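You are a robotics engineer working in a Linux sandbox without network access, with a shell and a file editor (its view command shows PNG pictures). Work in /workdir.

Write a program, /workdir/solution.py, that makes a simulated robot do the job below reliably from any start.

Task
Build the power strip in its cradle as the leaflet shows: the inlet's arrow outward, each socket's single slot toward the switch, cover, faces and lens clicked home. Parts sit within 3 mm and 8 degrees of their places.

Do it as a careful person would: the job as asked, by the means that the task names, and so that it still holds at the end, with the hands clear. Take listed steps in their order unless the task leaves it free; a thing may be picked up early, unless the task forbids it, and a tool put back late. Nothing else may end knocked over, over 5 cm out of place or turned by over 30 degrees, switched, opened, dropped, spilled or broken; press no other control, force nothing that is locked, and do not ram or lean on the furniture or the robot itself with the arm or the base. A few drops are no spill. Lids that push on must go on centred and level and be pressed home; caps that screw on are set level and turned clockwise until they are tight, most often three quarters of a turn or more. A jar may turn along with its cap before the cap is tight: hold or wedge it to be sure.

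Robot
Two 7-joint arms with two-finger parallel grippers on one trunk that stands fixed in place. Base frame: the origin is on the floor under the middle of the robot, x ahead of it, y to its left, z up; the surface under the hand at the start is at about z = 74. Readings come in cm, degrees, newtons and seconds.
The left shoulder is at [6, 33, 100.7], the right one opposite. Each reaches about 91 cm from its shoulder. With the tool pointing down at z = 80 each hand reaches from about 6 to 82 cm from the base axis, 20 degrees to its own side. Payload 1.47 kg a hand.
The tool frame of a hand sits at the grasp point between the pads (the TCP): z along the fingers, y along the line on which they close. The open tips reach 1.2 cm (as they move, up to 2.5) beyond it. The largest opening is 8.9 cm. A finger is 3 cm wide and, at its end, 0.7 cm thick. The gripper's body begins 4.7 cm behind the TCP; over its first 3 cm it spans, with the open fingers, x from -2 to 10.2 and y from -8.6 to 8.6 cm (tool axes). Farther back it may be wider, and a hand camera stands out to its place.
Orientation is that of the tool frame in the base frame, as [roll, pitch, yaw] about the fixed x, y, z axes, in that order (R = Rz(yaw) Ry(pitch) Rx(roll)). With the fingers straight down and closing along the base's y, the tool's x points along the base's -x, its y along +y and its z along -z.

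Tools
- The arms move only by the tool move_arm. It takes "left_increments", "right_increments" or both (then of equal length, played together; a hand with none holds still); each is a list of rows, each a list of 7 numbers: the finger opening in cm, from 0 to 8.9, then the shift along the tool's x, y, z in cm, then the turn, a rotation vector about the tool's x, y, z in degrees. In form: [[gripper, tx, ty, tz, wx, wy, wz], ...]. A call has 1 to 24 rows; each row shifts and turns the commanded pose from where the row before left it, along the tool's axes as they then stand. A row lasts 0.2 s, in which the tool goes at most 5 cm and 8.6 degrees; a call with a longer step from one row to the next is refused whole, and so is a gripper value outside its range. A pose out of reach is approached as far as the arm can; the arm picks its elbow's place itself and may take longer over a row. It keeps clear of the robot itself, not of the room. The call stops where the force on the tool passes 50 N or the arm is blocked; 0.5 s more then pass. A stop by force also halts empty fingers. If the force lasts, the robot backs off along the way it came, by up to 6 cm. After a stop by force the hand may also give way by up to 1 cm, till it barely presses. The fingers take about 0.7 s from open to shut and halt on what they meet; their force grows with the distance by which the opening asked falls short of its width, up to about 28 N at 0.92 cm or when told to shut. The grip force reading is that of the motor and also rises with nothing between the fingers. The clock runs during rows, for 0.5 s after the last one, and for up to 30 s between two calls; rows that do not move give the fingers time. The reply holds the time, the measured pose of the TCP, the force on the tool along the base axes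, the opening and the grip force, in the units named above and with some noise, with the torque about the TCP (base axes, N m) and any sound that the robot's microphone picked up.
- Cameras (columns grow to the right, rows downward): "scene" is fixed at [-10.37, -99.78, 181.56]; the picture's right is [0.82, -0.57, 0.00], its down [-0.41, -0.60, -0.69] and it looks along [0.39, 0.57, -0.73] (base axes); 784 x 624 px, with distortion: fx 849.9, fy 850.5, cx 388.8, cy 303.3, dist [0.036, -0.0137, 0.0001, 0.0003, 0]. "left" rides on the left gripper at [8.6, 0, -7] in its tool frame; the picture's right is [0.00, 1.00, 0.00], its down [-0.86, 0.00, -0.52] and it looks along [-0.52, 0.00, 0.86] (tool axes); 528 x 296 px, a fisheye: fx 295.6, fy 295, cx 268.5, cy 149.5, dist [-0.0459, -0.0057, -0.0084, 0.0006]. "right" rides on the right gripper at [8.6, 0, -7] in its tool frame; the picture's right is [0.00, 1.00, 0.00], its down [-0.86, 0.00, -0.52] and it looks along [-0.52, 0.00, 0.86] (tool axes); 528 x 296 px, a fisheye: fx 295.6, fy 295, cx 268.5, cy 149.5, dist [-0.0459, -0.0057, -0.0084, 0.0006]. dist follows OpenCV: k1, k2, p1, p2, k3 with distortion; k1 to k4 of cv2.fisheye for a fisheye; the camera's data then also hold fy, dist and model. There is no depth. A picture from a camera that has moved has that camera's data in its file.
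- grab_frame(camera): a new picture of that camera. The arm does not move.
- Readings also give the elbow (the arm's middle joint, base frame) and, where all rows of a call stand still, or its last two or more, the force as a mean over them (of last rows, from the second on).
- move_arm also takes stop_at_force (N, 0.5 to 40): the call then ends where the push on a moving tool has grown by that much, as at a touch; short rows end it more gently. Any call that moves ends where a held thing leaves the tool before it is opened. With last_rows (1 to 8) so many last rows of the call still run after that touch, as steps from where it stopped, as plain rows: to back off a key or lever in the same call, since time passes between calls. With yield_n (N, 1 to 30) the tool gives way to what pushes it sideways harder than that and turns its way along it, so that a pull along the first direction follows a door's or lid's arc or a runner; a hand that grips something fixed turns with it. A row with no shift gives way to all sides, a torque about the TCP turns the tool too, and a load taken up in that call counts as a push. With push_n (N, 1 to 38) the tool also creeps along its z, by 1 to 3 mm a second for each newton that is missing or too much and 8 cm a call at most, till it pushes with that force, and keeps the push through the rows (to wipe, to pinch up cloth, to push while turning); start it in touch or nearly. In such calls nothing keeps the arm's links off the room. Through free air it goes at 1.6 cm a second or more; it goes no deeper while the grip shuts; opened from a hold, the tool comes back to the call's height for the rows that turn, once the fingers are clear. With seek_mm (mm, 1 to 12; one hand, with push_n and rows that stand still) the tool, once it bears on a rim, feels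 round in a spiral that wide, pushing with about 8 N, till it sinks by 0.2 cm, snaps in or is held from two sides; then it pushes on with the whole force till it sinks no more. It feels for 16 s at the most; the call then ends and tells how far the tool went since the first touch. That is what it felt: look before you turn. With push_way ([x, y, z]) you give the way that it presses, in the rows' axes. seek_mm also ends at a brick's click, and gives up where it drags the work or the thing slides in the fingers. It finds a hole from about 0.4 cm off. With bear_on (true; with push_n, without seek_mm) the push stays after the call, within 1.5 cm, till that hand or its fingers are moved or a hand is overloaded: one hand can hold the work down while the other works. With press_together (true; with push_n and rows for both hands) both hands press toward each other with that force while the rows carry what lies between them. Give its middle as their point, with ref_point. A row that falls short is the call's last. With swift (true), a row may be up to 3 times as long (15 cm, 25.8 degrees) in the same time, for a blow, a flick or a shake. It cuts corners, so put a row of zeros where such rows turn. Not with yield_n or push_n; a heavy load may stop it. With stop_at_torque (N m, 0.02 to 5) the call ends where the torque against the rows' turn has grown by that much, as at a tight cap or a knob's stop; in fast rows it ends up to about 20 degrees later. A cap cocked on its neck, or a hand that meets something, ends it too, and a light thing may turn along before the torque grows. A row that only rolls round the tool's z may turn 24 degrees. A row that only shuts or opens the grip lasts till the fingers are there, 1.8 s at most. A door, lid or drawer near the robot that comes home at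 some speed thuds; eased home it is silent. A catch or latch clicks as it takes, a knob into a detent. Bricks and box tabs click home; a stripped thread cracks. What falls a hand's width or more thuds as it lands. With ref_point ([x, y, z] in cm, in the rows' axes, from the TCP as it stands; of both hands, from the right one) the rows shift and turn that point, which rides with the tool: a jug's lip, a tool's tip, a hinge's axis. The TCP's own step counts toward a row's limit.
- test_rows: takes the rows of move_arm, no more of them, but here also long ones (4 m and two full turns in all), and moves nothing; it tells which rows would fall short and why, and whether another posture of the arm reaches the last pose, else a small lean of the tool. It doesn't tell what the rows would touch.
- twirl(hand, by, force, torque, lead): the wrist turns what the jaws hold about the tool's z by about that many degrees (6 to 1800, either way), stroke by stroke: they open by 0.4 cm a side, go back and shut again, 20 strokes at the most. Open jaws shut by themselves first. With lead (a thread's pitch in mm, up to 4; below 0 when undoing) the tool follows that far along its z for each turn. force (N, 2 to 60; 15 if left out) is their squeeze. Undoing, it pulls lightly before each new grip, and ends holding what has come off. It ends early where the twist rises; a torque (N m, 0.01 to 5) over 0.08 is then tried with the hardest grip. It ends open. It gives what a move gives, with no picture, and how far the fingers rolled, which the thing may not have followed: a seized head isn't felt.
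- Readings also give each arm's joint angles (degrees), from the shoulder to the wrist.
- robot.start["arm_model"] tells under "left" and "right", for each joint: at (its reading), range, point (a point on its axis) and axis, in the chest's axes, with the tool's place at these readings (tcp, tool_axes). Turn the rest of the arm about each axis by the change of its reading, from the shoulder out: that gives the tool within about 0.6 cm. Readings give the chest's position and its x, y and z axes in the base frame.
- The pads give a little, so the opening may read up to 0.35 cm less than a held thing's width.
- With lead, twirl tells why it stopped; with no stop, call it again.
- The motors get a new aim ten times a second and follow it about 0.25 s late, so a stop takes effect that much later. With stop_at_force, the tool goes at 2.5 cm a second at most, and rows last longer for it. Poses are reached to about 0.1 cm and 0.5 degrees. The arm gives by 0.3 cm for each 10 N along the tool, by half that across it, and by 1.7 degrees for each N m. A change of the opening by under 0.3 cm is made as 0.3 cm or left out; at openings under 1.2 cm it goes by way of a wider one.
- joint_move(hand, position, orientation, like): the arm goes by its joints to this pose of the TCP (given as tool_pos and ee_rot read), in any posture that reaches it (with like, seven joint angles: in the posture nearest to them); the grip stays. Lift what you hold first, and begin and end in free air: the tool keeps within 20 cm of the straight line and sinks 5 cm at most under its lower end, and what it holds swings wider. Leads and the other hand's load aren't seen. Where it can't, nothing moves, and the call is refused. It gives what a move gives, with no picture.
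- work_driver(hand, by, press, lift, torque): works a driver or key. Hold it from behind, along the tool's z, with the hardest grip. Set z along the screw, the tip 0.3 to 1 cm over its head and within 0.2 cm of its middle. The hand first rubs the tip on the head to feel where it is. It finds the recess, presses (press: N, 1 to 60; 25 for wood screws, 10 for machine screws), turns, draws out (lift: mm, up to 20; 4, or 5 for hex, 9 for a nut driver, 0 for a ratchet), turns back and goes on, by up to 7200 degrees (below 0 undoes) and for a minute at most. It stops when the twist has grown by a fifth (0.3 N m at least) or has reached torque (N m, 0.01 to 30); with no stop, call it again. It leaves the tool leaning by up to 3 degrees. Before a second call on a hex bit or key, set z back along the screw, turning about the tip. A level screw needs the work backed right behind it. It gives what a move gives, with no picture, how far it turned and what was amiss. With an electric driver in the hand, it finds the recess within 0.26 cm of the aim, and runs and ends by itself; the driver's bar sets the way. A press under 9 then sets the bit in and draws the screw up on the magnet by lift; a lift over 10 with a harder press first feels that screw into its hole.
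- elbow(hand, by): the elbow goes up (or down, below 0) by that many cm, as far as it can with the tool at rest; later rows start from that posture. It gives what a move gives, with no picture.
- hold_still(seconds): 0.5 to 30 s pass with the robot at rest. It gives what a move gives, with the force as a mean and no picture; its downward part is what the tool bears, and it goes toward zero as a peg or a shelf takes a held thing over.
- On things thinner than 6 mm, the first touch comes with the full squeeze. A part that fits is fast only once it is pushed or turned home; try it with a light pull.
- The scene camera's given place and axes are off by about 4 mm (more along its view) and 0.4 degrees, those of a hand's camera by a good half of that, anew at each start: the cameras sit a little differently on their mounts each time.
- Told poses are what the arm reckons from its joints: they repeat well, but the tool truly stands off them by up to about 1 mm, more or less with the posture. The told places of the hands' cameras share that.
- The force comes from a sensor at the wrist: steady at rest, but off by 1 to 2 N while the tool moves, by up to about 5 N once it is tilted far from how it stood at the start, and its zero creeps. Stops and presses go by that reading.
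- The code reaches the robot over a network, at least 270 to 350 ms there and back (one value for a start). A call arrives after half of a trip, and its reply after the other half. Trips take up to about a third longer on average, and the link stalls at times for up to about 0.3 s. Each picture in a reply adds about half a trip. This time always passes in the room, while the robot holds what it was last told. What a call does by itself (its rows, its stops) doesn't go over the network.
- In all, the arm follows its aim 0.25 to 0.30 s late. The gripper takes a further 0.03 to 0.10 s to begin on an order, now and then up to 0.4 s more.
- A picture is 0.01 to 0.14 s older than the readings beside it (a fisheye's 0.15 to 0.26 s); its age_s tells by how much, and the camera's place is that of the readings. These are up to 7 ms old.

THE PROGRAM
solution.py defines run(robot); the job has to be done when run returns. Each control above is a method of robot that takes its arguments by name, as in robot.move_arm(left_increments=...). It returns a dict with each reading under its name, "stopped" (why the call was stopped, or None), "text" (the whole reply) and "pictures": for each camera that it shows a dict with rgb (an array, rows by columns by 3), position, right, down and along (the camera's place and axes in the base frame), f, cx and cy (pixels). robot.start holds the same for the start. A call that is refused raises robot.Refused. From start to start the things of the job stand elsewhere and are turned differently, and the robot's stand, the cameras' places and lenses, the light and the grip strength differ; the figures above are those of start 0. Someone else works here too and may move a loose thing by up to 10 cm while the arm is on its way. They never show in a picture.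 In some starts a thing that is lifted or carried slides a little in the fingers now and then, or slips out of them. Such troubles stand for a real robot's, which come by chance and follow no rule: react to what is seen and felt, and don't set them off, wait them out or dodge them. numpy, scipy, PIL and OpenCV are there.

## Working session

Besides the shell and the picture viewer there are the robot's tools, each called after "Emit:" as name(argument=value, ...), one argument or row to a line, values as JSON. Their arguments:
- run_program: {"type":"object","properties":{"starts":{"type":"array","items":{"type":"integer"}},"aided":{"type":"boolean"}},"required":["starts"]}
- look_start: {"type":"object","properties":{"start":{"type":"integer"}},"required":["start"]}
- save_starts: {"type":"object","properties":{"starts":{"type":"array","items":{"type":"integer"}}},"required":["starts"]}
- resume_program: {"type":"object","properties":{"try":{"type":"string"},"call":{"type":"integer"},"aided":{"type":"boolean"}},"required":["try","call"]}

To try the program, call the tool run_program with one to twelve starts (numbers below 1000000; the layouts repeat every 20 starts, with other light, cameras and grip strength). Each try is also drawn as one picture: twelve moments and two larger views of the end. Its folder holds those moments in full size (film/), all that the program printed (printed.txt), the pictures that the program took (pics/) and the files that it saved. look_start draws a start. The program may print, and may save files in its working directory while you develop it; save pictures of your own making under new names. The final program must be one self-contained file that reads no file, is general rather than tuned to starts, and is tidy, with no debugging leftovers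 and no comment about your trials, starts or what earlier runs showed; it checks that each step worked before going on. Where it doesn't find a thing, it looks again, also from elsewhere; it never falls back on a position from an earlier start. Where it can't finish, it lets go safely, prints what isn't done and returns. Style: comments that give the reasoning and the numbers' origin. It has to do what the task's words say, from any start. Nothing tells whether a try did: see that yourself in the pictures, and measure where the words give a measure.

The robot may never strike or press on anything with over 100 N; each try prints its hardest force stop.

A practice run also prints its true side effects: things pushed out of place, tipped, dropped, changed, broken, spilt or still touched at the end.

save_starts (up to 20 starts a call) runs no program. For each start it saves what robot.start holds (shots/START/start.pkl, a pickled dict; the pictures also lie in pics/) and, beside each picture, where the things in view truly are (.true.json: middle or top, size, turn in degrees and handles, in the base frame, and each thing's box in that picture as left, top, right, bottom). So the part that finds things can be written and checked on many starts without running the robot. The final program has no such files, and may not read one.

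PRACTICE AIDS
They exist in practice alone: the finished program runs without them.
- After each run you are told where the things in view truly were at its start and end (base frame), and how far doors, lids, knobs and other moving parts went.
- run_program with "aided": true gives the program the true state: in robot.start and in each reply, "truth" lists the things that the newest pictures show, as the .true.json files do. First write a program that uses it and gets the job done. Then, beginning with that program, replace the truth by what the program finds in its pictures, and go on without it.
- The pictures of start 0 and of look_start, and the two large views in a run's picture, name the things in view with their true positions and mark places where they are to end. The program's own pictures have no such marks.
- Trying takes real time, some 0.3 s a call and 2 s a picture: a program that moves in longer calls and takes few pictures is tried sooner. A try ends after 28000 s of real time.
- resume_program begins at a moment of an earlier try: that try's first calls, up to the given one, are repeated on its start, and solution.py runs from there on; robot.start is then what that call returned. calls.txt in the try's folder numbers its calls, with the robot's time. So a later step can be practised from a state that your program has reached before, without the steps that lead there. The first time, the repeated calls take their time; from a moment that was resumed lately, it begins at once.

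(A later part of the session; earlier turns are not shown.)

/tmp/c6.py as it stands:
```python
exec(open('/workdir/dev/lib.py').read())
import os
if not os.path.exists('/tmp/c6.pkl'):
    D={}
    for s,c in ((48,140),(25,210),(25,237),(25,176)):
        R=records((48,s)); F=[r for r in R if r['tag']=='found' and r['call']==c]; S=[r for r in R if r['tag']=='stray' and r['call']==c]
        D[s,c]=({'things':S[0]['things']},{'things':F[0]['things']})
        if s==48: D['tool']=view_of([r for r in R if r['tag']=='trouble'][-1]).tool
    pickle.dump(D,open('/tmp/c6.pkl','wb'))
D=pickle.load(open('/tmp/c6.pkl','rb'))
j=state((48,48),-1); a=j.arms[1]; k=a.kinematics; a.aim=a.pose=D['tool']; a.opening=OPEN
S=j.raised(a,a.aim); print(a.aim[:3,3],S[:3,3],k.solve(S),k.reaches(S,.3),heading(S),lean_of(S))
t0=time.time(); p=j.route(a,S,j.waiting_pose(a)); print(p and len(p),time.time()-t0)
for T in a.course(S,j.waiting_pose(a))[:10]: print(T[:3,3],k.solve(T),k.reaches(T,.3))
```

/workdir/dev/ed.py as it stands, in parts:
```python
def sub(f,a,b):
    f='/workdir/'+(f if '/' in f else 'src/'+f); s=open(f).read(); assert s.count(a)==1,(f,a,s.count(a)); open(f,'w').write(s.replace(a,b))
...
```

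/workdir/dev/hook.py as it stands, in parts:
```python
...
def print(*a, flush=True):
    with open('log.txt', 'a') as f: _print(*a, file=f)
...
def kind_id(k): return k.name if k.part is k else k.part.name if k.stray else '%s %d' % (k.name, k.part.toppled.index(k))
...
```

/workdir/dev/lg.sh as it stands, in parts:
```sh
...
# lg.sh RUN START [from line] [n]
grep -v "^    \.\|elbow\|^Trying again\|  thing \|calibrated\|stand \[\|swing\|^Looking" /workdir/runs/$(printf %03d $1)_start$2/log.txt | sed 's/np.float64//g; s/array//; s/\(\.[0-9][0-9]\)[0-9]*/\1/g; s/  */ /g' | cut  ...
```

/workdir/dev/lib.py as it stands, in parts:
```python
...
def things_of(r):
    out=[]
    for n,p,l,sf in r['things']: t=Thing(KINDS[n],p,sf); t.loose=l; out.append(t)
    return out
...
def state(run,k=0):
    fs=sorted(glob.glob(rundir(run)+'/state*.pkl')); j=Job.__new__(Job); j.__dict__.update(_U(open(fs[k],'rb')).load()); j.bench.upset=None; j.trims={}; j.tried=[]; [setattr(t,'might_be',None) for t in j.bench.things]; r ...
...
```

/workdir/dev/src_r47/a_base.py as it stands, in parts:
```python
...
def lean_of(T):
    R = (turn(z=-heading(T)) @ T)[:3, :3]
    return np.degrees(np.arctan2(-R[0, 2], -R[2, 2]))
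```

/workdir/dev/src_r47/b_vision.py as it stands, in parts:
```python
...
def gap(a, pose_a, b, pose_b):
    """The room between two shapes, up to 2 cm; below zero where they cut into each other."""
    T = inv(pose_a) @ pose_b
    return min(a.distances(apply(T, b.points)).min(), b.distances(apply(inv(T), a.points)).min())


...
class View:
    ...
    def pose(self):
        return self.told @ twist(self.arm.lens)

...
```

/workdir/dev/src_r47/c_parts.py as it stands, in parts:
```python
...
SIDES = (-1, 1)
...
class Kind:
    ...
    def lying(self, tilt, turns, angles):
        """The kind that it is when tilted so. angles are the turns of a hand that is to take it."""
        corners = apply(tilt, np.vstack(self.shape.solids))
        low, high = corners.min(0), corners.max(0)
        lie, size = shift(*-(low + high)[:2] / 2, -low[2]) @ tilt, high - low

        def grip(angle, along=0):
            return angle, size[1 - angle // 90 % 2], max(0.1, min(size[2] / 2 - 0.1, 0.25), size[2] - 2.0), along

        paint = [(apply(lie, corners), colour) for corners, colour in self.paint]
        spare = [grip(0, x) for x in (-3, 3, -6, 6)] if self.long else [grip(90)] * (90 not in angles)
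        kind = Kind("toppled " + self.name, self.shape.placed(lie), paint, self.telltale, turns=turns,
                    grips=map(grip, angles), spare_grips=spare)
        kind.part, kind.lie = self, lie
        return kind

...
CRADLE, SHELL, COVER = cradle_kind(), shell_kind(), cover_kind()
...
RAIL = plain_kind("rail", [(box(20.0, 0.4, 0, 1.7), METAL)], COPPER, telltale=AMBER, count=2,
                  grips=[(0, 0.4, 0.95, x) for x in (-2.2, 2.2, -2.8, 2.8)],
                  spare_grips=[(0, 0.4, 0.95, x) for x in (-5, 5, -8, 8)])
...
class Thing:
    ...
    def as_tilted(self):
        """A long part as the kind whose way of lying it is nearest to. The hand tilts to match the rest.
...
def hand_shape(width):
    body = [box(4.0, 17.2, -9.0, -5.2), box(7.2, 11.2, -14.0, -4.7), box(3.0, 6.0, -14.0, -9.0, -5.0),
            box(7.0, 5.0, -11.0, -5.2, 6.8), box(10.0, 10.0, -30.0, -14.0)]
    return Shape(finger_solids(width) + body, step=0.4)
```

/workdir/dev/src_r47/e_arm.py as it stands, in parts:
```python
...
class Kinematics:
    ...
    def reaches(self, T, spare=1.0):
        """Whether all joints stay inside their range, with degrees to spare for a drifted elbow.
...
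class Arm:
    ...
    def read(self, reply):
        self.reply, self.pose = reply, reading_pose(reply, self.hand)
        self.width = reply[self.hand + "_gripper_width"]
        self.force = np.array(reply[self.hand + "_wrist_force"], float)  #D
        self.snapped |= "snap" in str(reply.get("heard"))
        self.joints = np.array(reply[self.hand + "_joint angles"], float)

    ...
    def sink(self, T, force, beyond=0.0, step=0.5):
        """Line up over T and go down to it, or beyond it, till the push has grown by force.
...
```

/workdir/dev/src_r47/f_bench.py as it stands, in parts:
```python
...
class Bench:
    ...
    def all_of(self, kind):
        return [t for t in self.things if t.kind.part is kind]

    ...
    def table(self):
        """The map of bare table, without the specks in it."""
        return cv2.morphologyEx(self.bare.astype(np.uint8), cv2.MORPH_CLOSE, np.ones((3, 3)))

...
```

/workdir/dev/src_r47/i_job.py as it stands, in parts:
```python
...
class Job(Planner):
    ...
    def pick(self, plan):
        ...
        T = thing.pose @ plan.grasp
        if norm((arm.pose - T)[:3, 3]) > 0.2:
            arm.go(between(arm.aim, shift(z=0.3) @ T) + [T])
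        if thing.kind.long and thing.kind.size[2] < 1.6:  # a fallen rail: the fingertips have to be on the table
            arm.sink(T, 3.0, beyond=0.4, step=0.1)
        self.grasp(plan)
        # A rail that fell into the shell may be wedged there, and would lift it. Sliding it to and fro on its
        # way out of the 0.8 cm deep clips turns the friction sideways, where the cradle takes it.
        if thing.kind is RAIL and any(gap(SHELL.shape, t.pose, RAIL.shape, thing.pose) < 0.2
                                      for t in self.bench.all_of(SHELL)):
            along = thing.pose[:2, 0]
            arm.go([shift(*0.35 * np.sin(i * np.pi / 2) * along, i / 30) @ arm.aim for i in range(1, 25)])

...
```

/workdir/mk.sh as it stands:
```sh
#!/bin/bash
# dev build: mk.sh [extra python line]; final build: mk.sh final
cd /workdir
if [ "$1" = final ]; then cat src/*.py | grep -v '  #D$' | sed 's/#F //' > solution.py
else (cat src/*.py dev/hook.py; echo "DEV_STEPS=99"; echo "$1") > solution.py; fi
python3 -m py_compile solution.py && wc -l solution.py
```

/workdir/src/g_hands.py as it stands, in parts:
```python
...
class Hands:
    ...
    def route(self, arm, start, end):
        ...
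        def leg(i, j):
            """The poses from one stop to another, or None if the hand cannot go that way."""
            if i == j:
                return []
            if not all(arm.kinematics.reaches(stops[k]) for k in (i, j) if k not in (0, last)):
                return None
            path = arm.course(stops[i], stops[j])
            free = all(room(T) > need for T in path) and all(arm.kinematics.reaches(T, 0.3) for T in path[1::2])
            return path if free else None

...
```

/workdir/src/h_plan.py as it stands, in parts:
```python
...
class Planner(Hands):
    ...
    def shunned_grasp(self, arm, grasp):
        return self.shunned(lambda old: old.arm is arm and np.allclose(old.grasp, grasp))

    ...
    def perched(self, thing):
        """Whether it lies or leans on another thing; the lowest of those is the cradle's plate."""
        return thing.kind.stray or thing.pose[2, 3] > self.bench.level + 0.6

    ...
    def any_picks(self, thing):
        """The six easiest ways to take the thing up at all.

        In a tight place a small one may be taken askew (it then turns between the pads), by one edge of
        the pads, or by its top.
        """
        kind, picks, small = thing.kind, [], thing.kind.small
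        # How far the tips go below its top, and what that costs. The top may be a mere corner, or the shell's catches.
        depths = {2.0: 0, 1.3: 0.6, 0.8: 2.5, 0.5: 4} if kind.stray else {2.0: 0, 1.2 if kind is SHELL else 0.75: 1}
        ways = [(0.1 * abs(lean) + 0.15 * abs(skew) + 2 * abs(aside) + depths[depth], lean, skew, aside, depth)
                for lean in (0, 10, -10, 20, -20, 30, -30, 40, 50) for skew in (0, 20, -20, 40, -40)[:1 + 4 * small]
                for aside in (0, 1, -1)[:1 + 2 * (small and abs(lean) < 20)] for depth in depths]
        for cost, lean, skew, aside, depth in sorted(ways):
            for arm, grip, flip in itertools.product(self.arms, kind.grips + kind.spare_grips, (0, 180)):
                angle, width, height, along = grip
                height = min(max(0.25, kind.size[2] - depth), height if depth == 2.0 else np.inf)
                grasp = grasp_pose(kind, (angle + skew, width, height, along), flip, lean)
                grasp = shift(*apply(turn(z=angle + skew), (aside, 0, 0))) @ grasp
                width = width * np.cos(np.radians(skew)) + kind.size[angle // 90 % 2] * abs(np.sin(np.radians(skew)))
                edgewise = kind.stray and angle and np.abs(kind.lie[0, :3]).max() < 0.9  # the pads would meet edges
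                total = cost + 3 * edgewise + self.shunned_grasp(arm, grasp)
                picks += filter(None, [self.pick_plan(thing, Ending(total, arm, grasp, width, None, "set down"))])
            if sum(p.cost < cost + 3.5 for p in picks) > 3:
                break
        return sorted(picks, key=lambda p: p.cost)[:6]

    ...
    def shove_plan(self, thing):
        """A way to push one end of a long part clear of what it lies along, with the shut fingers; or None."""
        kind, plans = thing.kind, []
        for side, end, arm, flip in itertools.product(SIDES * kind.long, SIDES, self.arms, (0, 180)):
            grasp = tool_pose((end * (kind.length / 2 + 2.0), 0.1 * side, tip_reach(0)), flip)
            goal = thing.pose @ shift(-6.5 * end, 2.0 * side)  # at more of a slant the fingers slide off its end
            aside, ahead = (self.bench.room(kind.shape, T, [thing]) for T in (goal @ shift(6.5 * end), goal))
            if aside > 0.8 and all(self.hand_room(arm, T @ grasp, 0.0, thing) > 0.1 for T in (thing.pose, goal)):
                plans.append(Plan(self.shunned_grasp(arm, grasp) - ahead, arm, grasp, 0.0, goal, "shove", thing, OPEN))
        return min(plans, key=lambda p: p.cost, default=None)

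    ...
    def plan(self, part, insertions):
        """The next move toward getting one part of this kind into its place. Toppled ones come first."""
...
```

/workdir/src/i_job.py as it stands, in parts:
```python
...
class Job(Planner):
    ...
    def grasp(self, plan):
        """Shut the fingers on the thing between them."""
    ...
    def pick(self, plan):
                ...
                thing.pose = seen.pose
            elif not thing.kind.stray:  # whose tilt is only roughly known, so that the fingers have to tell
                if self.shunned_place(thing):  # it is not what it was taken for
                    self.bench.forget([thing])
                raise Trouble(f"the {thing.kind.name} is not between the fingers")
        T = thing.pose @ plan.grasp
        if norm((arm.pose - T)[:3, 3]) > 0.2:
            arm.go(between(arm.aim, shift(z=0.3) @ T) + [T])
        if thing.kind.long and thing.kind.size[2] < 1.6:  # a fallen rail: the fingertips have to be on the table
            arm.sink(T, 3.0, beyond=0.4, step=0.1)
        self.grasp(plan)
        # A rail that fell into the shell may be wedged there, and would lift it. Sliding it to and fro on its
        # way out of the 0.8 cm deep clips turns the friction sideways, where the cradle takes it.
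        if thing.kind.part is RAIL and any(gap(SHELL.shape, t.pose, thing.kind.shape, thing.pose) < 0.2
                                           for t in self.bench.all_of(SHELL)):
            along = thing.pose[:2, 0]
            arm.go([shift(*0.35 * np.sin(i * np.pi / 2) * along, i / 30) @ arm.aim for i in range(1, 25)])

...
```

View /tmp/a.png

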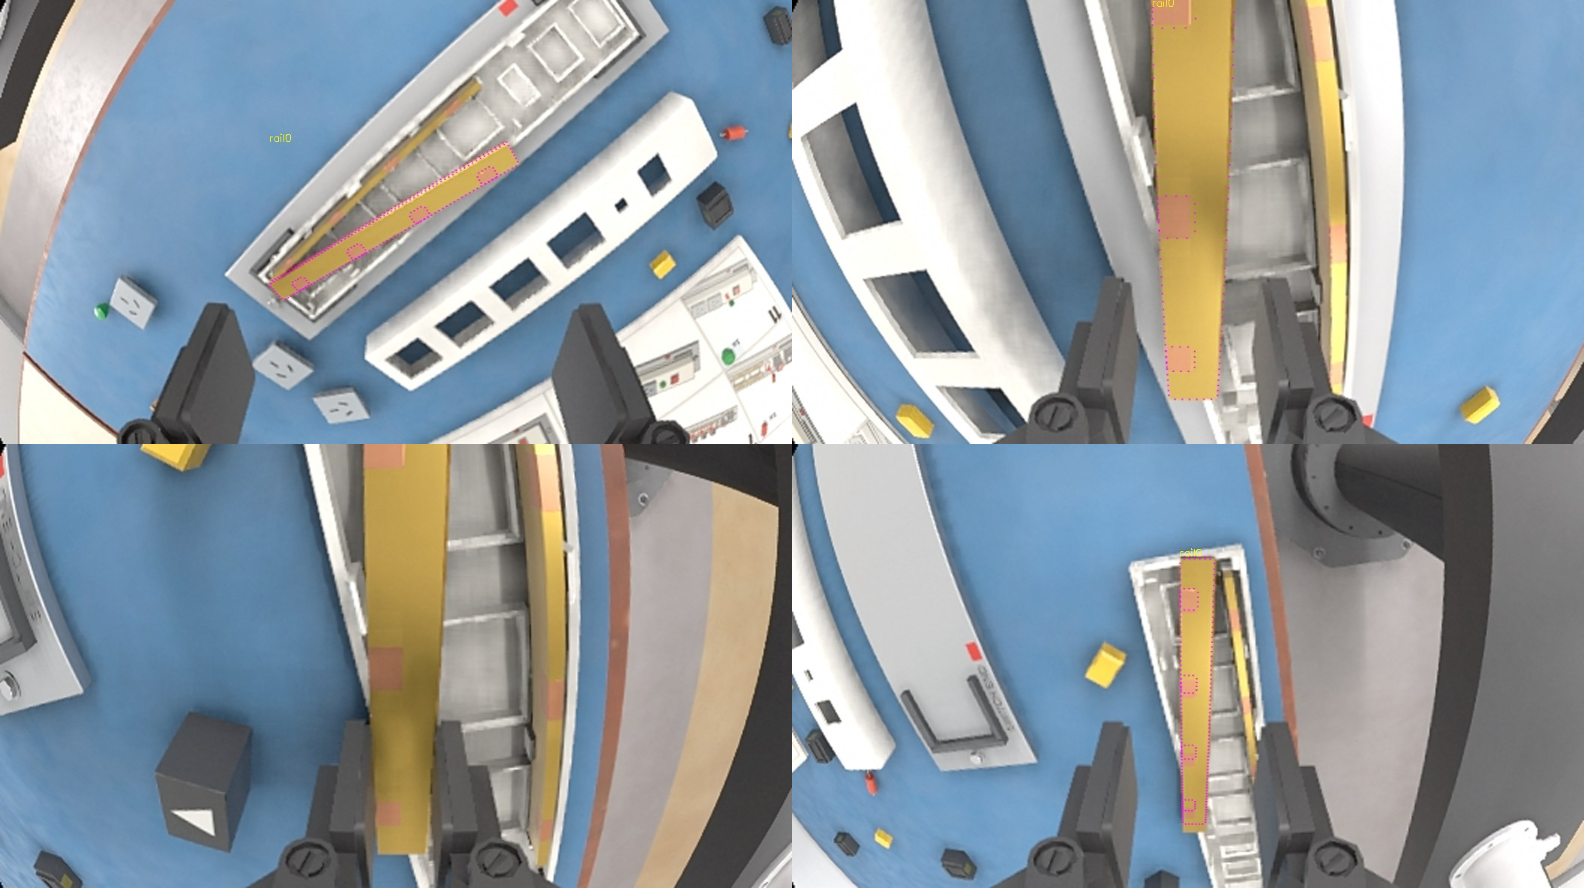

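```bash
cd /workdir; cat > /tmp/e.py <<'E'
exec(open('/workdir/dev/ed.py').read())
sub('i_job.py','''        if thing.kind.part is RAIL and any(gap(SHELL.shape, t.pose, thing.kind.shape, thing.pose) < 0.2
                                           for t in self.bench.all_of(SHELL)):''','''        if thing.kind is RAIL and any(gap(SHELL.shape, t.pose, RAIL.shape, thing.pose) < 0.2
                                      for t in self.bench.all_of(SHELL)):''')
sub('i_job.py','''        if thing.kind.long and thing.kind.size[2] < 1.6:  # a fallen rail: the fingertips have to be on the table
            arm.sink(T, 3.0, beyond=0.4, step=0.1)
''','''        # For a rail on its side the fingertips feel for the table. On the shell, they would pinch its walls so deep.
        if thing.kind.long and thing.kind.size[2] < 1.6:
            room = self.bench.room(hand_shape(round(plan.width, 1)), T, [thing]) if self.perched(thing) else np.inf
            arm.sink(T, 3.0, beyond=np.clip(room, 0.1, 0.4), step=0.1)
''')
sub('g_hands.py','''            free = all(room(T) > need for T in path) and all(arm.kinematics.reaches(T, 0.3) for T in path[1::2])
''','''            level = itertools.dropwhile(lambda T: abs(T[2, 1]) > 0.05, path[1::2])  # a rolled hand can roll back
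            free = all(room(T) > need for T in path) and all(arm.kinematics.reaches(T, 0.3) for T in level)
''')
sub('h_plan.py','''        kind, plans = thing.kind, []
        for side, end, arm, flip in itertools.product(SIDES * kind.long, SIDES, self.arms, (0, 180)):
''','''        kind, plans = thing.kind, []
        if kind.small or thing.pose[2, 2] < 0.9:
            return None
        for side, end, arm, flip in itertools.product(SIDES, SIDES, self.arms, (0, 180)):
''')
sub('h_plan.py','''        """A way to push one end of a long part clear of what it lies along, with the shut fingers; or None."""''','''        """A way to push one end of a long, level part clear of what it lies along, with the shut fingers; or None."""''')
sub('c_parts.py','''for x in (-3, 3, -6, 6)] if self.long''','''for x in (-3, 3, -6, 6, -9.3, 9.3)] if self.long''')
sub('h_plan.py','''                total = cost + 3 * edgewise + self.shunned_grasp(arm, grasp)
''','''                total = cost + 3 * (edgewise or abs(along) > 9) + self.shunned_grasp(arm, grasp)
''')
E
python3 /tmp/e.py; ./mk.sh final; python3 dev/tidy.py; cat >> /tmp/c6.py <<'E'
for key in ((25,176),(25,210),(25,237),(48,140)):
    S,F=D[key]; j=state((48,key[0]),-1); j.bench.things=things_of(S); t=things_of(F)[0]
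    if t.kind is RAIL: t=t.as_tilted()
    j.bench.things.append(t); t0=time.time()
    print(key,kind_id(t.kind),[(round(p.cost,1),p.arm.hand[0],round(p.grasp[0,3],1),round(lean_of(p.grasp)),round(p.opening,1)) for p in j.any_picks(t)],time.time()-t0)
E
python3 /tmp/c6.py | sed 's/np.float64//g' | grep -v "^\[3"
```

```text
2340 solution.py
long [] dbg []
unused defs ['run']
unused attrs set()
unused globals set()
20 0.10508990287780762
(25, 176) toppled rail 0 [((1.8), 'r', (-6.0), 0, (3.5)), ((1.8), 'r', (-6.0), 0, (3.5)), ((1.8), 'l', (-6.0), 0, (3.5)), ((1.8), 'l', (-6.0), 0, (3.5)), ((1.9), 'r', (-3.0), 0, (3.5)), ((1.9), 'r', (-3.0), 0, (3.5))] 0.5080952644348145
(25, 210) toppled rail 0 [((5.5), 'r', (-9.9), -10, (3.5)), ((5.5), 'l', (-9.9), -10, (3.5)), ((5.5), 'r', (-9.9), 10, (3.5)), ((5.5), 'l', (-9.9), 10, (3.5)), ((5.7), 'r', (-10.1), -10, (3.5)), ((5.7), 'l', (-10.1), -10, (3.5))] 3.0018699169158936
(25, 237) toppled rail 0 [((5.3), 'r', (-9.9), -10, (3.5)), ((5.3), 'l', (-9.9), -10, (3.5)), ((5.3), 'r', (-9.9), 10, (3.5)), ((5.3), 'l', (-9.9), 10, (3.5)), ((5.6), 'r', (-9.7), -20, (3.5)), ((5.6), 'l', (-9.7), -20, (3.5))] 1.680734634399414
(48, 140) shell [] 0.09079289436340332
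```

```bash
cd /workdir; ./mk.sh final; cp solution.py final_v5.py; cp -r src dev/src_v5; diff final_v2.py solution.py | grep '^>' | cut -c1-150
```

```text
2340 solution.py
>         spare = [grip(0, x) for x in (-3, 3, -6, 6, -9.3, 9.3)] if self.long else [grip(90)] * (90 not in angles)
>             _, number, stats, _ = cv2.connectedComponentsWithStats(blobs)
>     """Whether a fit rests on the table or on a known thing, and cuts into none but the hollow cover.
> 
>     A shell in the cover's place is the cover itself, though.
>     """
>             and all(gaps[t] > -0.3 or COVER in (thing.kind, t.kind.part) and thing.kind is not SHELL for t in things))
>     if part.long:  # its edges speak for it with 100 or more in each picture
>         fits = [fit for fit in fits if fit[1] > 60 * len(views)]
>             level = itertools.dropwhile(lambda T: abs(T[2, 1]) > 0.05, path[1::2])  # a rolled hand can roll back
>             free = all(room(T) > need for T in path) and all(arm.kinematics.reaches(T, 0.3) for T in level)
>         printed = found and any(s.distances(found.middle[None]) < 1 for s in self.bench.stands)  # on the leaflet
>         if found and not printed and self.bench.over_table(found):
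>         x, _ = fit_edges(terms, [0.3] * 6 + [0.5, 0.5, 1.0])  # the task puts the mounting within 3 mm, 0.3 degrees
>     def hand_room(self, arm, T, opening, *skip):
>         return self.bench.room(shape, T, skip)
>         """The endings that put the part in its place. If it has fallen there, it will be out of the way by then."""
>         found, leans, fallen = [], (0, 8, -8, 16, -16), list(filter(self.perched, self.bench.loose(kind)))
>             goals = [g for g in goals if self.hand_room(arm, g @ grasp, grip[1] + RELEASE, *fallen) > 0.03]
>                 total = cost + 3 * (edgewise or abs(along) > 9) + self.shunned_grasp(arm, grasp)
>         """A way to push one end of a long, level part clear of what it lies along, with the shut fingers; or None."""
>         if kind.small or thing.pose[2, 2] < 0.9:
>             return None
>         for side, end, arm, flip in itertools.product(SIDES, SIDES, self.arms, (0, 180)):
>         # For a rail on its side the fingertips feel for the table. On the shell, they would pinch its walls so deep.
>         if thing.kind.long and thing.kind.size[2] < 1.6:
>             room = self.bench.room(hand_shape(round(plan.width, 1)), T, [thing]) if self.perched(thing) else np.inf
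>             arm.sink(T, 3.0, beyond=np.clip(room, 0.1, 0.4), step=0.1)
>         x, _ = fit_edges(terms, [0.1, 0.1, 0.2])
>         arm.sink(T, TOUCH, beyond=1.5)
```

Emit:
run_program(
  starts=[65,66,67,68,69,70,71,72,73,74,75,76],
)

```text
start 65: the program ran to its end; ended at 1823 s after 759 calls; force stops 0; side effects: none; picture: runs/049_start65/film.png
truly, at the start (base frame, cm): lower shell middle [29.8, -7.1, 74.9], turned -92.0 degrees; contact rail middle [42.9, -41.5, 75.2], turned -12.0 degrees; contact rail middle [42.1, -45.3, 75.2], turned -12.0 degrees; mains inlet middle [55.7, 46.2, 75.5], turned 153.0 degrees; rocker switch middle [35.7, 43.0, 76.2], turned -104.0 degrees; sleeved resistor middle [46.9, 26.0, 74.5], turned -167.0 degrees; contact block middle [23.1, 4.5, 75.0], turned 110.0 degrees; safety shutter middle [35.4, 21.5, 74.6], turned 95.0 degrees; contact block middle [38.4, 26.4, 75.0], turned -4.0 degrees; safety shutter middle [41.4, 20.3, 74.6], turned -33.0 degrees; contact block middle [52.1, 28.6, 75.0], turned -11.0 degrees; safety shutter middle [28.3, 27.6, 74.6], turned 120.0 degrees; contact block middle [29.8, 33.9, 75.0], turned -109.0 degrees; safety shutter middle [47.9, 34.7, 74.6], turned 169.0 degrees; strip cover middle [56.1, -4.3, 75.5], turned 103.0 degrees; socket face middle [30.6, -54.2, 74.7], turned -179.0 degrees
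truly, at the end (base frame, cm): lower shell middle [41.8, -3.4, 75.7], turned -90.0 degrees; mains inlet middle [41.8, 10.8, 76.6], turned -90.0 degrees; rocker switch middle [41.9, 6.7, 77.3], turned -90.0 degrees; strip cover middle [41.8, -3.4, 77.5], turned -90.0 degrees; socket face middle [41.8, -0.8, 79.1], turned -90.0 degrees; socket face middle [41.8, -16.4, 79.1], turned -90.0 degrees; socket face middle [41.8, -11.2, 79.1], turned -90.0 degrees; socket face middle [41.8, -6.0, 79.1], turned -90.0 degrees; lamp lens middle [41.8, 3.4, 79.2], turned -171.0 degrees; rail stand middle [42.5, -43.4, 74.5], turned -102.0 degrees
Trying again: the switch slipped out of the fingers
Trying again: the contact block slipped out of the fingers
Trying again: the shutter slipped out of the fingers
Trying again: the socket face slipped out of the fingers
Trying again: the socket face slipped out of the fingers
The strip is built.

start 66: the program ran to its end; ended at 990 s after 446 calls; force stops 0; side effects: none; picture: runs/049_start66/film.png
truly, at the start (base frame, cm): lower shell middle [49.8, -8.0, 74.9], turned -90.0 degrees; contact rail middle [58.8, -41.0, 75.2], turned 0.0 degrees; contact rail middle [58.8, -44.8, 75.2], turned 0.0 degrees; mains inlet middle [55.2, 20.8, 75.5], turned 43.0 degrees; rocker switch middle [59.4, 35.8, 76.2], turned 142.0 degrees; sleeved resistor middle [85.9, 44.4, 74.5], turned 166.0 degrees; contact block middle [73.6, 13.7, 75.0], turned -157.0 degrees; safety shutter middle [80.2, 34.5, 74.6], turned 78.0 degrees; contact block middle [44.3, 38.3, 75.0], turned 154.0 degrees; safety shutter middle [66.6, 22.0, 74.6], turned -75.0 degrees; contact block middle [57.5, 45.6, 75.0], turned 148.0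 degrees; safety shutter middle [74.4, 24.5, 74.6], turned -11.0 degrees; contact block middle [79.0, 10.3, 75.0], turned 105.0 degrees; safety shutter middle [70.1, 30.6, 74.6], turned -158.0 degrees; strip cover middle [73.9, -9.5, 75.5], turned 88.0 degrees; socket face middle [46.8, -29.1, 74.7], turned 89.0 degrees
truly, at the end (base frame, cm): lower shell middle [61.8, -3.4, 75.7], turned -90.0 degrees; contact rail middle [63.8, -8.4, 75.9], turned -90.0 degrees; contact rail middle [60.0, -8.4, 75.9], turned -90.0 degrees; mains inlet middle [61.9, 10.8, 76.6], turned -90.0 degrees; rocker switch middle [61.9, 6.8, 77.3], turned 90.0 degrees; sleeved resistor middle [61.9, 3.3, 76.4], turned 90.0 degrees; contact block middle [61.8, -6.0, 76.1], turned -90.0 degrees; safety shutter middle [61.9, -0.9, 77.5], turned 90.0 degrees; contact block middle [61.9, -16.4, 76.1], turned 90.0 degrees; safety shutter middle [61.8, -6.1, 77.5], turned -90.0 degrees; contact block middle [61.8, -11.2, 76.1], turned 90.0 degrees; safety shutter middle [61.9, -16.5, 77.5], turned -90.0 degrees; contact block middle [61.9, -0.8, 76.1], turned 90.0 degrees; safety shutter middle [61.9, -11.2, 77.5], turned 89.0 degrees; strip cover middle [61.8, -3.4, 77.5], turned -90.0 degrees; socket face middle [61.8, -11.2, 79.1], turned -90.0 degrees
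The strip is built.

start 67: the program ran to its end; ended at 997 s after 439 calls; force stops 0; side effects: none; picture: runs/049_start67/film.png
truly, at the start (base frame, cm): lower shell middle [30.6, -9.9, 74.9], turned -89.0 degrees; contact rail middle [44.2, -43.2, 75.2], turned 1.0 degrees; contact rail middle [44.3, -47.0, 75.2], turned 1.0 degrees; mains inlet middle [28.9, 9.8, 75.5], turned 64.0 degrees; rocker switch middle [26.4, 39.5, 76.2], turned -175.0 degrees; sleeved resistor middle [55.9, 25.4, 74.5], turned 159.0 degrees; contact block middle [40.3, 43.0, 75.0], turned 160.0 degrees; safety shutter middle [38.7, 35.9, 74.6], turned -118.0 degrees; contact block middle [56.1, 38.7, 75.0], turned -140.0 degrees; safety shutter middle [69.9, 24.2, 74.6], turned -28.0 degrees; contact block middle [50.1, 22.5, 75.0], turned -78.0 degrees; safety shutter middle [52.9, 10.5, 74.6], turned 163.0 degrees; contact block middle [62.3, 13.5, 75.0], turned -169.0 degrees; safety shutter middle [53.3, 17.6, 74.6], turned 125.0 degrees; strip cover middle [50.8, -11.0, 75.5], turned 94.0 degrees; socket face middle [35.4, -55.2, 74.7], turned -8.0 degrees
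truly, at the end (base frame, cm): lower shell middle [41.8, -3.4, 75.7], turned -90.0 degrees; rocker switch middle [41.9, 6.8, 77.3], turned 90.0 degrees; strip cover middle [41.8, -3.4, 77.5], turned -90.0 degrees; socket face middle [41.8, -6.0, 79.1], turned -90.0 degrees; socket face middle [41.8, -16.4, 79.1], turned -90.0 degrees; socket face middle [41.8, -11.2, 79.1], turned -90.0 degrees; socket face middle [41.8, -0.8, 79.1], turned -90.0 degrees; lamp lens middle [41.9, 3.4, 79.2], turned 137.0 degrees; rail stand middle [44.3, -45.1, 74.5], turned -89.0 degrees
The strip is built.

start 68: the program ran to its end; ended at 935 s after 425 calls; force stops 0; side effects: none; picture: runs/049_start68/film.png
truly, at the start (base frame, cm): lower shell middle [29.0, -9.6, 74.9], turned -92.0 degrees; contact rail middle [35.2, -46.6, 75.2], turned -1.0 degrees; contact rail middle [35.2, -50.4, 75.2], turned -1.0 degrees; mains inlet middle [65.5, 9.1, 75.5], turned -160.0 degrees; rocker switch middle [35.3, -10.3, 76.2], turned 77.0 degrees; sleeved resistor middle [25.3, 9.4, 74.5], turned -120.0 degrees; contact block middle [53.4, 41.6, 75.0], turned -7.0 degrees; safety shutter middle [50.6, 16.9, 74.6], turned -174.0 degrees; contact block middle [65.6, 26.3, 75.0], turned 0.0 degrees; safety shutter middle [57.7, 17.1, 74.6], turned 96.0 degrees; contact block middle [56.6, 29.7, 75.0], turned -125.0 degrees; safety shutter middle [36.0, 27.9, 74.6], turned 31.0 degrees; contact block middle [71.1, 15.1, 75.0], turned -38.0 degrees; safety shutter middle [52.3, 7.7, 74.6], turned 39.0 degrees; strip cover middle [54.0, -11.9, 75.5], turned -93.0 degrees; socket face middle [33.4, -34.2, 74.7], turned -133.0 degrees
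truly, at the end (base frame, cm): lower shell middle [41.8, -8.4, 75.7], turned -90.0 degrees; contact rail middle [43.7, -13.5, 75.9], turned -90.0 degrees; contact rail middle [39.9, -13.4, 75.9], turned -90.0 degrees; mains inlet middle [41.9, 5.7, 76.6], turned -90.0 degrees; rocker switch middle [41.9, 1.7, 77.3], turned 90.0 degrees; sleeved resistor middle [41.8, -1.6, 76.4], turned -90.0 degrees; contact block middle [41.8, -21.5, 76.1], turned 90.0 degrees; safety shutter middle [41.8, -16.2, 77.5], turned -90.0 degrees; contact block middle [41.8, -16.3, 76.1], turned 90.0 degrees; safety shutter middle [41.9, -11.1, 77.5], turned 90.0 degrees; contact block middle [41.9, -11.1, 76.1], turned -90.0 degrees; safety shutter middle [41.8, -21.4, 77.5], turned 90.0 degrees; contact block middle [41.9, -5.9, 76.1], turned -90.0 degrees; safety shutter middle [41.9, -5.9, 77.5], turned 90.0 degrees; strip cover middle [41.8, -8.4, 77.5], turned -90.0 degrees; socket face middle [41.8, -21.4, 79.1], turned -90.0 degrees
The strip is built.

start 69: the program ran to its end; ended at 1060 s after 457 calls; force stops 0; side effects: none; picture: runs/049_start69/film.png
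truly, at the start (base frame, cm): lower shell middle [36.5, -21.0, 74.9], turned -92.0 degrees; contact rail middle [48.8, -55.6, 75.2], turned -7.0 degrees; contact rail middle [48.3, -59.3, 75.2], turned -7.0 degrees; mains inlet middle [34.7, 21.7, 75.5], turned 15.0 degrees; rocker switch middle [43.5, 15.8, 76.2], turned -90.0 degrees; sleeved resistor middle [44.3, 8.4, 74.5], turned 101.0 degrees; contact block middle [30.3, 5.0, 75.0], turned 26.0 degrees; safety shutter middle [59.7, 21.4, 74.6], turned 47.0 degrees; contact block middle [52.7, 4.0, 75.0], turned -169.0 degrees; safety shutter middle [57.9, 5.4, 74.6], turned -60.0 degrees; contact block middle [33.9, 0.0, 75.0], turned 14.0 degrees; safety shutter middle [53.3, 9.5, 74.6], turned 8.0 degrees; contact block middle [34.1, 14.8, 75.0], turned -154.0 degrees; safety shutter middle [66.5, 27.4, 74.6], turned -79.0 degrees; strip cover middle [59.8, -15.9, 75.5], turned -92.0 degrees; socket face middle [62.2, -39.7, 74.7], turned 13.0 degrees
truly, at the end (base frame, cm): lower shell middle [46.8, -18.4, 75.7], turned -90.0 degrees; contact rail middle [44.9, -23.4, 75.9], turned 90.0 degrees; contact rail middle [48.7, -23.4, 75.9], turned 90.0 degrees; mains inlet middle [46.8, -4.2, 76.6], turned -90.0 degrees; rocker switch middle [46.8, -8.1, 77.3], turned 90.0 degrees; sleeved resistor middle [46.8, -11.5, 76.4], turned 90.0 degrees; contact block middle [46.8, -26.2, 76.1], turned 90.0 degrees; safety shutter middle [46.8, -15.7, 77.5], turned 90.0 degrees; contact block middle [46.8, -21.0, 76.1], turned -90.0 degrees; safety shutter middle [46.8, -26.2, 77.5], turned 89.0 degrees; contact block middle [46.8, -31.4, 76.1], turned 90.0 degrees; safety shutter middle [46.8, -31.3, 77.5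], turned -90.0 degrees; contact block middle [46.8, -15.8, 76.1], turned -90.0 degrees; safety shutter middle [46.8, -21.0, 77.5], turned -90.0 degrees; strip cover middle [46.8, -18.4, 77.5], turned -90.0 degrees; socket face middle [46.8, -26.2, 79.1], turned -90.0 degrees
Trying again: the contact block is not between the fingers
The strip is built.

start 70: the program ran to its end; ended at 1303 s after 553 calls; force stops 0; side effects: none; picture: runs/049_start70/film.png
truly, at the start (base frame, cm): lower shell middle [41.6, -4.6, 74.9], turned 95.0 degrees; contact rail middle [47.9, -43.4, 75.2], turned -28.0 degrees; contact rail middle [46.1, -46.8, 75.2], turned -28.0 degrees; mains inlet middle [41.6, 18.9, 75.5], turned 32.0 degrees; rocker switch middle [74.2, 28.8, 76.2], turned -110.0 degrees; sleeved resistor middle [77.4, 19.7, 74.5], turned -67.0 degrees; contact block middle [52.9, 42.0, 75.0], turned 92.0 degrees; safety shutter middle [61.9, 29.2, 74.6], turned 20.0 degrees; contact block middle [67.3, 41.6, 75.0], turned 150.0 degrees; safety shutter middle [68.8, 20.1, 74.6], turned -79.0 degrees; contact block middle [45.5, 26.9, 75.0], turned 174.0 degrees; safety shutter middle [56.6, 27.4, 74.6], turned 148.0 degrees; contact block middle [52.3, 21.1, 75.0], turned -45.0 degrees; safety shutter middle [70.1, 6.0, 74.6], turned -166.0 degrees; strip cover middle [62.4, 1.9, 75.5], turned -93.0 degrees; socket face middle [33.0, -13.9, 74.7], turned -109.0 degrees
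truly, at the end (base frame, cm): lower shell middle [51.8, -3.4, 75.7], turned -90.0 degrees; mains inlet middle [51.8, 10.8, 76.6], turned -90.0 degrees; rocker switch middle [51.8, 6.7, 77.3], turned -90.0 degrees; strip cover middle [51.8, -3.4, 77.5], turned -90.0 degrees; socket face middle [51.8, -11.2, 79.1], turned -90.0 degrees; socket face middle [51.8, -0.8, 79.1], turned -90.0 degrees; socket face middle [51.8, -6.0, 79.1], turned -90.0 degrees; socket face middle [51.8, -16.4, 79.1], turned -90.0 degrees; lamp lens middle [51.8, 3.4, 79.2], turned -115.0 degrees; rail stand middle [47.0, -45.1, 74.5], turned -118.0 degrees
Trying again: the socket face is not home
The strip is built.

start 71: the program ran to its end; ended at 987 s after 447 calls; force stops 0; side effects: none; picture: runs/049_start71/film.png
truly, at the start (base frame, cm): lower shell middle [37.0, -0.3, 74.9], turned 84.0 degrees; contact rail middle [56.2, -41.0, 75.2], turned 2.0 degrees; contact rail middle [56.3, -44.8, 75.2], turned 2.0 degrees; mains inlet middle [47.6, 40.0, 75.5], turned 18.0 degrees; rocker switch middle [42.6, 44.8, 76.2], turned 55.0 degrees; sleeved resistor middle [70.9, 7.9, 74.5], turned -65.0 degrees; contact block middle [38.5, 35.6, 75.0], turned 54.0 degrees; safety shutter middle [45.5, 28.7, 74.6], turned -173.0 degrees; contact block middle [62.9, 27.8, 75.0], turned 31.0 degrees; safety shutter middle [81.1, 20.5, 74.6], turned 90.0 degrees; contact block middle [53.8, 33.7, 75.0], turned 92.0 degrees; safety shutter middle [59.1, 36.4, 74.6], turned -30.0 degrees; contact block middle [47.0, 18.5, 75.0], turned 67.0 degrees; safety shutter middle [54.8, 23.6, 74.6], turned 92.0 degrees; strip cover middle [63.5, -4.5, 75.5], turned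 -91.0 degrees; socket face middle [54.3, -31.0, 74.7], turned 3.0 degrees
truly, at the end (base frame, cm): lower shell middle [51.8, -3.4, 75.7], turned -90.0 degrees; contact rail middle [53.7, -8.4, 75.9], turned -90.0 degrees; contact rail middle [49.9, -8.4, 75.9], turned -90.0 degrees; mains inlet middle [51.8, 10.8, 76.6], turned -90.0 degrees; rocker switch middle [51.9, 6.7, 77.3], turned 90.0 degrees; sleeved resistor middle [51.8, 3.4, 76.4], turned 90.0 degrees; contact block middle [51.9, -11.3, 76.1], turned 90.0 degrees; safety shutter middle [51.9, -16.5, 77.5], turned 90.0 degrees; contact block middle [51.9, -16.5, 76.1], turned 90.0 degrees; safety shutter middle [51.9, -0.9, 77.5], turned 90.0 degrees; contact block middle [51.9, -6.1, 76.1], turned 90.0 degrees; safety shutter middle [51.9, -11.2, 77.5], turned -90.0 degrees; contact block middle [51.8, -0.8, 76.1], turned 90.0 degrees; safety shutter middle [51.9, -6.0, 77.5], turned 90.0 degrees; strip cover middle [51.8, -3.4, 77.5], turned -90.0 degrees; socket face middle [51.8, -6.0, 79.1], turned -90.0 degrees
The strip is built.

start 72: the program ran to its end; ended at 1274 s after 543 calls; force stops 0; side effects: none; picture: runs/049_start72/film.png
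truly, at the start (base frame, cm): lower shell middle [38.0, -1.9, 74.9], turned -99.0 degrees; contact rail middle [62.5, -41.3, 75.2], turned -23.0 degrees; contact rail middle [61.1, -44.8, 75.2], turned -23.0 degrees; mains inlet middle [66.8, 15.6, 75.5], turned 26.0 degrees; rocker switch middle [57.2, 22.5, 76.2], turned -131.0 degrees; sleeved resistor middle [36.9, 24.0, 74.5], turned -23.0 degrees; contact block middle [69.3, 28.4, 75.0], turned -179.0 degrees; safety shutter middle [41.2, 17.7, 74.6], turned -149.0 degrees; contact block middle [45.0, 23.5, 75.0], turned 117.0 degrees; safety shutter middle [59.5, 28.2, 74.6], turned 149.0 degrees; contact block middle [52.5, 50.8, 75.0], turned 85.0 degrees; safety shutter middle [39.0, 32.7, 74.6], turned 115.0 degrees; contact block middle [56.5, 36.8, 75.0], turned -50.0 degrees; safety shutter middle [56.6, 44.1, 74.6], turned 38.0 degrees; strip cover middle [66.1, -7.3, 75.5], turned -74.0 degrees; socket face middle [34.4, -23.1, 74.7], turned -9.0 degrees
truly, at the end (base frame, cm): lower shell middle [51.8, -3.4, 75.7], turned -90.0 degrees; contact rail middle [53.8, -8.4, 75.9], turned 90.0 degrees; rocker switch middle [51.9, 6.8, 77.3], turned -90.0 degrees; safety shutter middle [51.9, -16.4, 77.5], turned -90.0 degrees; contact block middle [51.9, -16.4, 76.1], turned 90.0 degrees; safety shutter middle [51.9, -11.3, 77.5], turned 90.0 degrees; strip cover middle [51.8, -3.4, 77.5], turned -90.0 degrees; socket face middle [51.8, -0.8, 79.1], turned -90.0 degrees; socket face middle [51.8, -6.0, 79.1], turned -90.0 degrees; socket face middle [51.8, -16.4, 79.1], turned -90.0 degrees; socket face middle [51.8, -11.2, 79.1], turned -90.0 degrees; lamp lens middle [51.8, 3.4, 79.2], turned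 4.0 degrees; rail stand middle [61.8, -43.0, 74.5], turned -113.0 degrees
Trying again: the shell is not between the fingers
Trying again: the socket face slipped out of the fingers
Trying again: the toppled socket face slipped out of the fingers
The strip is built.

start 73: the program ran to its end; ended at 957 s after 431 calls; force stops 0; side effects: none; picture: runs/049_start73/film.png
truly, at the start (base frame, cm): lower shell middle [31.7, -17.5, 74.9], turned -91.0 degrees; contact rail middle [49.6, -52.9, 75.2], turned -8.0 degrees; contact rail middle [49.1, -56.7, 75.2], turned -8.0 degrees; mains inlet middle [42.9, 19.3, 75.5], turned 166.0 degrees; rocker switch middle [50.3, 23.9, 76.2], turned -39.0 degrees; sleeved resistor middle [64.1, 19.6, 74.5], turned 121.0 degrees; contact block middle [32.0, 13.7, 75.0], turned 159.0 degrees; safety shutter middle [28.5, 7.5, 74.6], turned -56.0 degrees; contact block middle [39.4, 12.4, 75.0], turned -9.0 degrees; safety shutter middle [45.1, 35.2, 74.6], turned 173.0 degrees; contact block middle [30.5, 32.4, 75.0], turned 59.0 degrees; safety shutter middle [61.7, 29.6, 74.6], turned 36.0 degrees; contact block middle [34.3, 23.6, 75.0], turned -97.0 degrees; safety shutter middle [35.2, 5.3, 74.6], turned 86.0 degrees; strip cover middle [61.2, -21.0, 75.5], turned 75.0 degrees; socket face middle [34.9, -39.6, 74.7], turned -76.0 degrees
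truly, at the end (base frame, cm): lower shell middle [46.8, -13.5, 75.7], turned -90.0 degrees; contact rail middle [44.9, -18.5, 75.9], turned 90.0 degrees; contact rail middle [48.7, -18.5, 75.9], turned 90.0 degrees; mains inlet middle [46.8, 0.8, 76.6], turned -90.0 degrees; rocker switch middle [46.8, -3.3, 77.3], turned -90.0 degrees; sleeved resistor middle [46.8, -6.7, 76.4], turned 90.0 degrees; contact block middle [46.8, -26.5, 76.1], turned 90.0 degrees; safety shutter middle [46.8, -26.5, 77.5], turned 90.0 degrees; contact block middle [46.8, -10.9, 76.1], turned 90.0 degrees; safety shutter middle [46.8, -16.1, 77.5], turned 90.0 degrees; contact block middle [46.8, -21.3, 76.1], turned 90.0 degrees; safety shutter middle [46.7, -10.9, 77.5], turned 90.0 degrees; contact block middle [46.8, -16.1, 76.1], turned -90.0 degrees; safety shutter middle [46.9, -21.3, 77.5], turned -90.0 degrees; strip cover middle [46.8, -13.5, 77.5], turned -90.0 degrees; socket face middle [46.8, -10.9, 79.1], turned -90.0 degrees
The strip is built.

start 74: the program ran to its end; ended at 1266 s after 564 calls; force stops 0; side effects: none; picture: runs/049_start74/film.png
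truly, at the start (base frame, cm): lower shell middle [32.2, -6.2, 74.9], turned -80.0 degrees; contact rail middle [56.3, -51.0, 75.2], turned 11.0 degrees; contact rail middle [57.0, -54.7, 75.2], turned 11.0 degrees; mains inlet middle [36.7, 14.7, 75.5], turned -169.0 degrees; rocker switch middle [29.8, 13.9, 76.2], turned 85.0 degrees; sleeved resistor middle [40.6, 27.6, 74.5], turned -19.0 degrees; contact block middle [63.1, 11.3, 75.0], turned -18.0 degrees; safety shutter middle [36.7, 21.4, 74.6], turned 16.0 degrees; contact block middle [57.7, 11.8, 75.0], turned 89.0 degrees; safety shutter middle [48.7, 41.0, 74.6], turned -125.0 degrees; contact block middle [39.7, 35.6, 75.0], turned -27.0 degrees; safety shutter middle [48.2, 18.4, 74.6], turned 86.0 degrees; contact block middle [52.6, 15.7, 75.0], turned -93.0 degrees; safety shutter middle [68.4, 24.1, 74.6], turned -91.0 degrees; strip cover middle [58.5, -17.0, 75.5], turned 89.0 degrees; socket face middle [33.6, -33.5, 74.7], turned 123.0 degrees
truly, at the end (base frame, cm): lower shell middle [46.8, -8.4, 75.7], turned -90.0 degrees; mains inlet middle [46.8, 5.8, 76.6], turned -90.0 degrees; rocker switch middle [46.8, 1.8, 77.3], turned 90.0 degrees; strip cover middle [46.8, -8.4, 77.5], turned -90.0 degrees; socket face middle [46.8, -16.2, 79.1], turned -90.0 degrees; socket face middle [46.8, -11.0, 79.1], turned -90.0 degrees; socket face middle [46.8, -5.8, 79.1], turned -90.0 degrees; socket face middle [46.8, -21.4, 79.1], turned -90.0 degrees; lamp lens middle [46.8, -1.6, 79.2], turned -163.0 degrees; rail stand middle [56.7, -52.8, 74.5], turned -79.0 degrees
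Trying again: the shutter slipped out of the fingers
Trying again: the socket face slipped out of the fingers
The strip is built.

start 75: the program ran to its end; ended at 985 s after 436 calls; force stops 0; side effects: none; picture: runs/049_start75/film.png
truly, at the start (base frame, cm): lower shell middle [27.8, -3.8, 74.9], turned 70.0 degrees; contact rail middle [40.2, -41.8, 75.2], turned 1.0 degrees; contact rail middle [40.3, -45.6, 75.2], turned 1.0 degrees; mains inlet middle [31.6, 19.6, 75.5], turned 53.0 degrees; rocker switch middle [42.3, 35.2, 76.2], turned -101.0 degrees; sleeved resistor middle [50.6, 20.4, 74.5], turned -154.0 degrees; contact block middle [26.5, 36.4, 75.0], turned -72.0 degrees; safety shutter middle [48.1, 7.6, 74.6], turned 15.0 degrees; contact block middle [54.9, 34.3, 75.0], turned -148.0 degrees; safety shutter middle [55.6, 22.9, 74.6], turned 155.0 degrees; contact block middle [34.8, 33.2, 75.0], turned 166.0 degrees; safety shutter middle [67.5, 25.6, 74.6], turned -153.0 degrees; contact block middle [42.9, 23.8, 75.0], turned -146.0 degrees; safety shutter middle [32.9, 37.1, 74.6], turned 84.0 degrees; strip cover middle [57.6, -1.6, 75.5], turned -105.0 degrees; socket face middle [41.4, -52.5, 74.7], turned -96.0 degrees
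truly, at the end (base frame, cm): lower shell middle [41.8, -3.4, 75.7], turned -90.0 degrees; contact rail middle [43.8, -8.4, 75.9], turned -90.0 degrees; rocker switch middle [41.9, 6.7, 77.3], turned -90.0 degrees; safety shutter middle [41.9, -16.4, 77.5], turned 91.0 degrees; contact block middle [41.9, -16.4, 76.1], turned -90.0 degrees; strip cover middle [41.8, -3.4, 77.5], turned -90.0 degrees; socket face middle [41.8, -6.0, 79.1], turned -90.0 degrees; socket face middle [41.8, -16.4, 79.1], turned -90.0 degrees; socket face middle [41.8, -0.8, 79.1], turned -90.0 degrees; socket face middle [41.8, -11.2, 79.1], turned -90.0 degrees; lamp lens middle [41.8, 3.4, 79.2], turned 121.0 degrees; rail stand middle [40.3, -43.7, 74.5], turned -89.0 degrees
Trying again: the shutter is not between the fingers
The strip is built.

start 76: the program ran to its end; ended at 1108 s after 486 calls; force stops 0; side effects: none; picture: runs/049_start76/film.png
truly, at the start (base frame, cm): lower shell middle [40.7, -20.8, 74.9], turned -87.0 degrees; contact rail middle [52.9, -46.0, 75.2], turned -4.0 degrees; contact rail middle [52.6, -49.8, 75.2], turned -4.0 degrees; mains inlet middle [33.7, -26.9, 75.5], turned -147.0 degrees; rocker switch middle [60.7, 4.2, 76.2], turned -108.0 degrees; sleeved resistor middle [82.5, 12.5, 74.5], turned 65.0 degrees; contact block middle [70.4, 3.0, 75.0], turned 163.0 degrees; safety shutter middle [34.3, -3.8, 74.6], turned -98.0 degrees; contact block middle [46.8, 13.4, 75.0], turned -144.0 degrees; safety shutter middle [75.5, 13.0, 74.6], turned 160.0 degrees; contact block middle [47.1, 19.7, 75.0], turned -113.0 degrees; safety shutter middle [61.6, 19.9, 74.6], turned 33.0 degrees; contact block middle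 [48.9, 32.2, 75.0], turned 133.0 degrees; safety shutter middle [54.7, 25.7, 74.6], turned -86.0 degrees; strip cover middle [61.0, -19.8, 75.5], turned -93.0 degrees; socket face middle [59.9, -58.8, 74.7], turned 130.0 degrees
truly, at the end (base frame, cm): lower shell middle [51.8, -18.5, 75.7], turned -90.0 degrees; contact rail middle [49.9, -23.4, 75.9], turned 90.0 degrees; contact rail middle [53.7, -23.5, 75.9], turned 90.0 degrees; mains inlet middle [51.8, -4.3, 76.6], turned -90.0 degrees; rocker switch middle [51.9, -8.2, 77.3], turned 90.0 degrees; sleeved resistor middle [51.9, -11.7, 76.4], turned 90.0 degrees; contact block middle [51.8, -21.0, 76.1], turned 90.0 degrees; safety shutter middle [51.9, -31.5, 77.5], turned 90.0 degrees; contact block middle [51.9, -31.5, 76.1], turned -90.0 degrees; safety shutter middle [51.9, -15.9, 77.5], turned 90.0 degrees; contact block middle [51.9, -26.3, 76.1], turned 90.0 degrees; safety shutter middle [51.9, -26.3, 77.5], turned 90.0 degrees; contact block middle [51.9, -15.9, 76.1], turned 90.0 degrees; safety shutter middle [51.8, -21.0, 77.5], turned -90.0 degrees; strip cover middle [51.8, -18.5, 77.5], turned -90.0 degrees; socket face middle [51.8, -21.1, 79.1], turned -90.0 degrees
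The strip is built.
```

```bash
cd /workdir; cat /tmp/m.py; python3 /tmp/m.py 049; ls runs/049_start65/film | tail -5; python3 -c "
import cv2;print(cv2.imread('runs/049_start65/film.png').shape)"
```

```text
import glob,cv2,numpy as np,sys
ims=[]
for d in sorted(glob.glob('/workdir/runs/%s_start*'%sys.argv[1])):
    f=sorted(glob.glob(d+'/pics/*.png'),key=lambda f:int(f.split('/')[-1].split('_')[0]))
    im=cv2.imread(f[-1]); cv2.putText(im,d[-2:]+' '+f[-1].split('/')[-1],(5,20),0,.6,(0,255,255),2); ims.append(im)
ims+=[ims[0]*0]*(-len(ims)%3)
cv2.imwrite('/tmp/a.png',np.vstack([np.hstack(ims[i:i+3]) for i in range(0,len(ims),3)]))
07_829s.png
08_1030s.png
09_1274s.png
10_1499s.png
11_1823s.png
(1000, 1280, 3)
```

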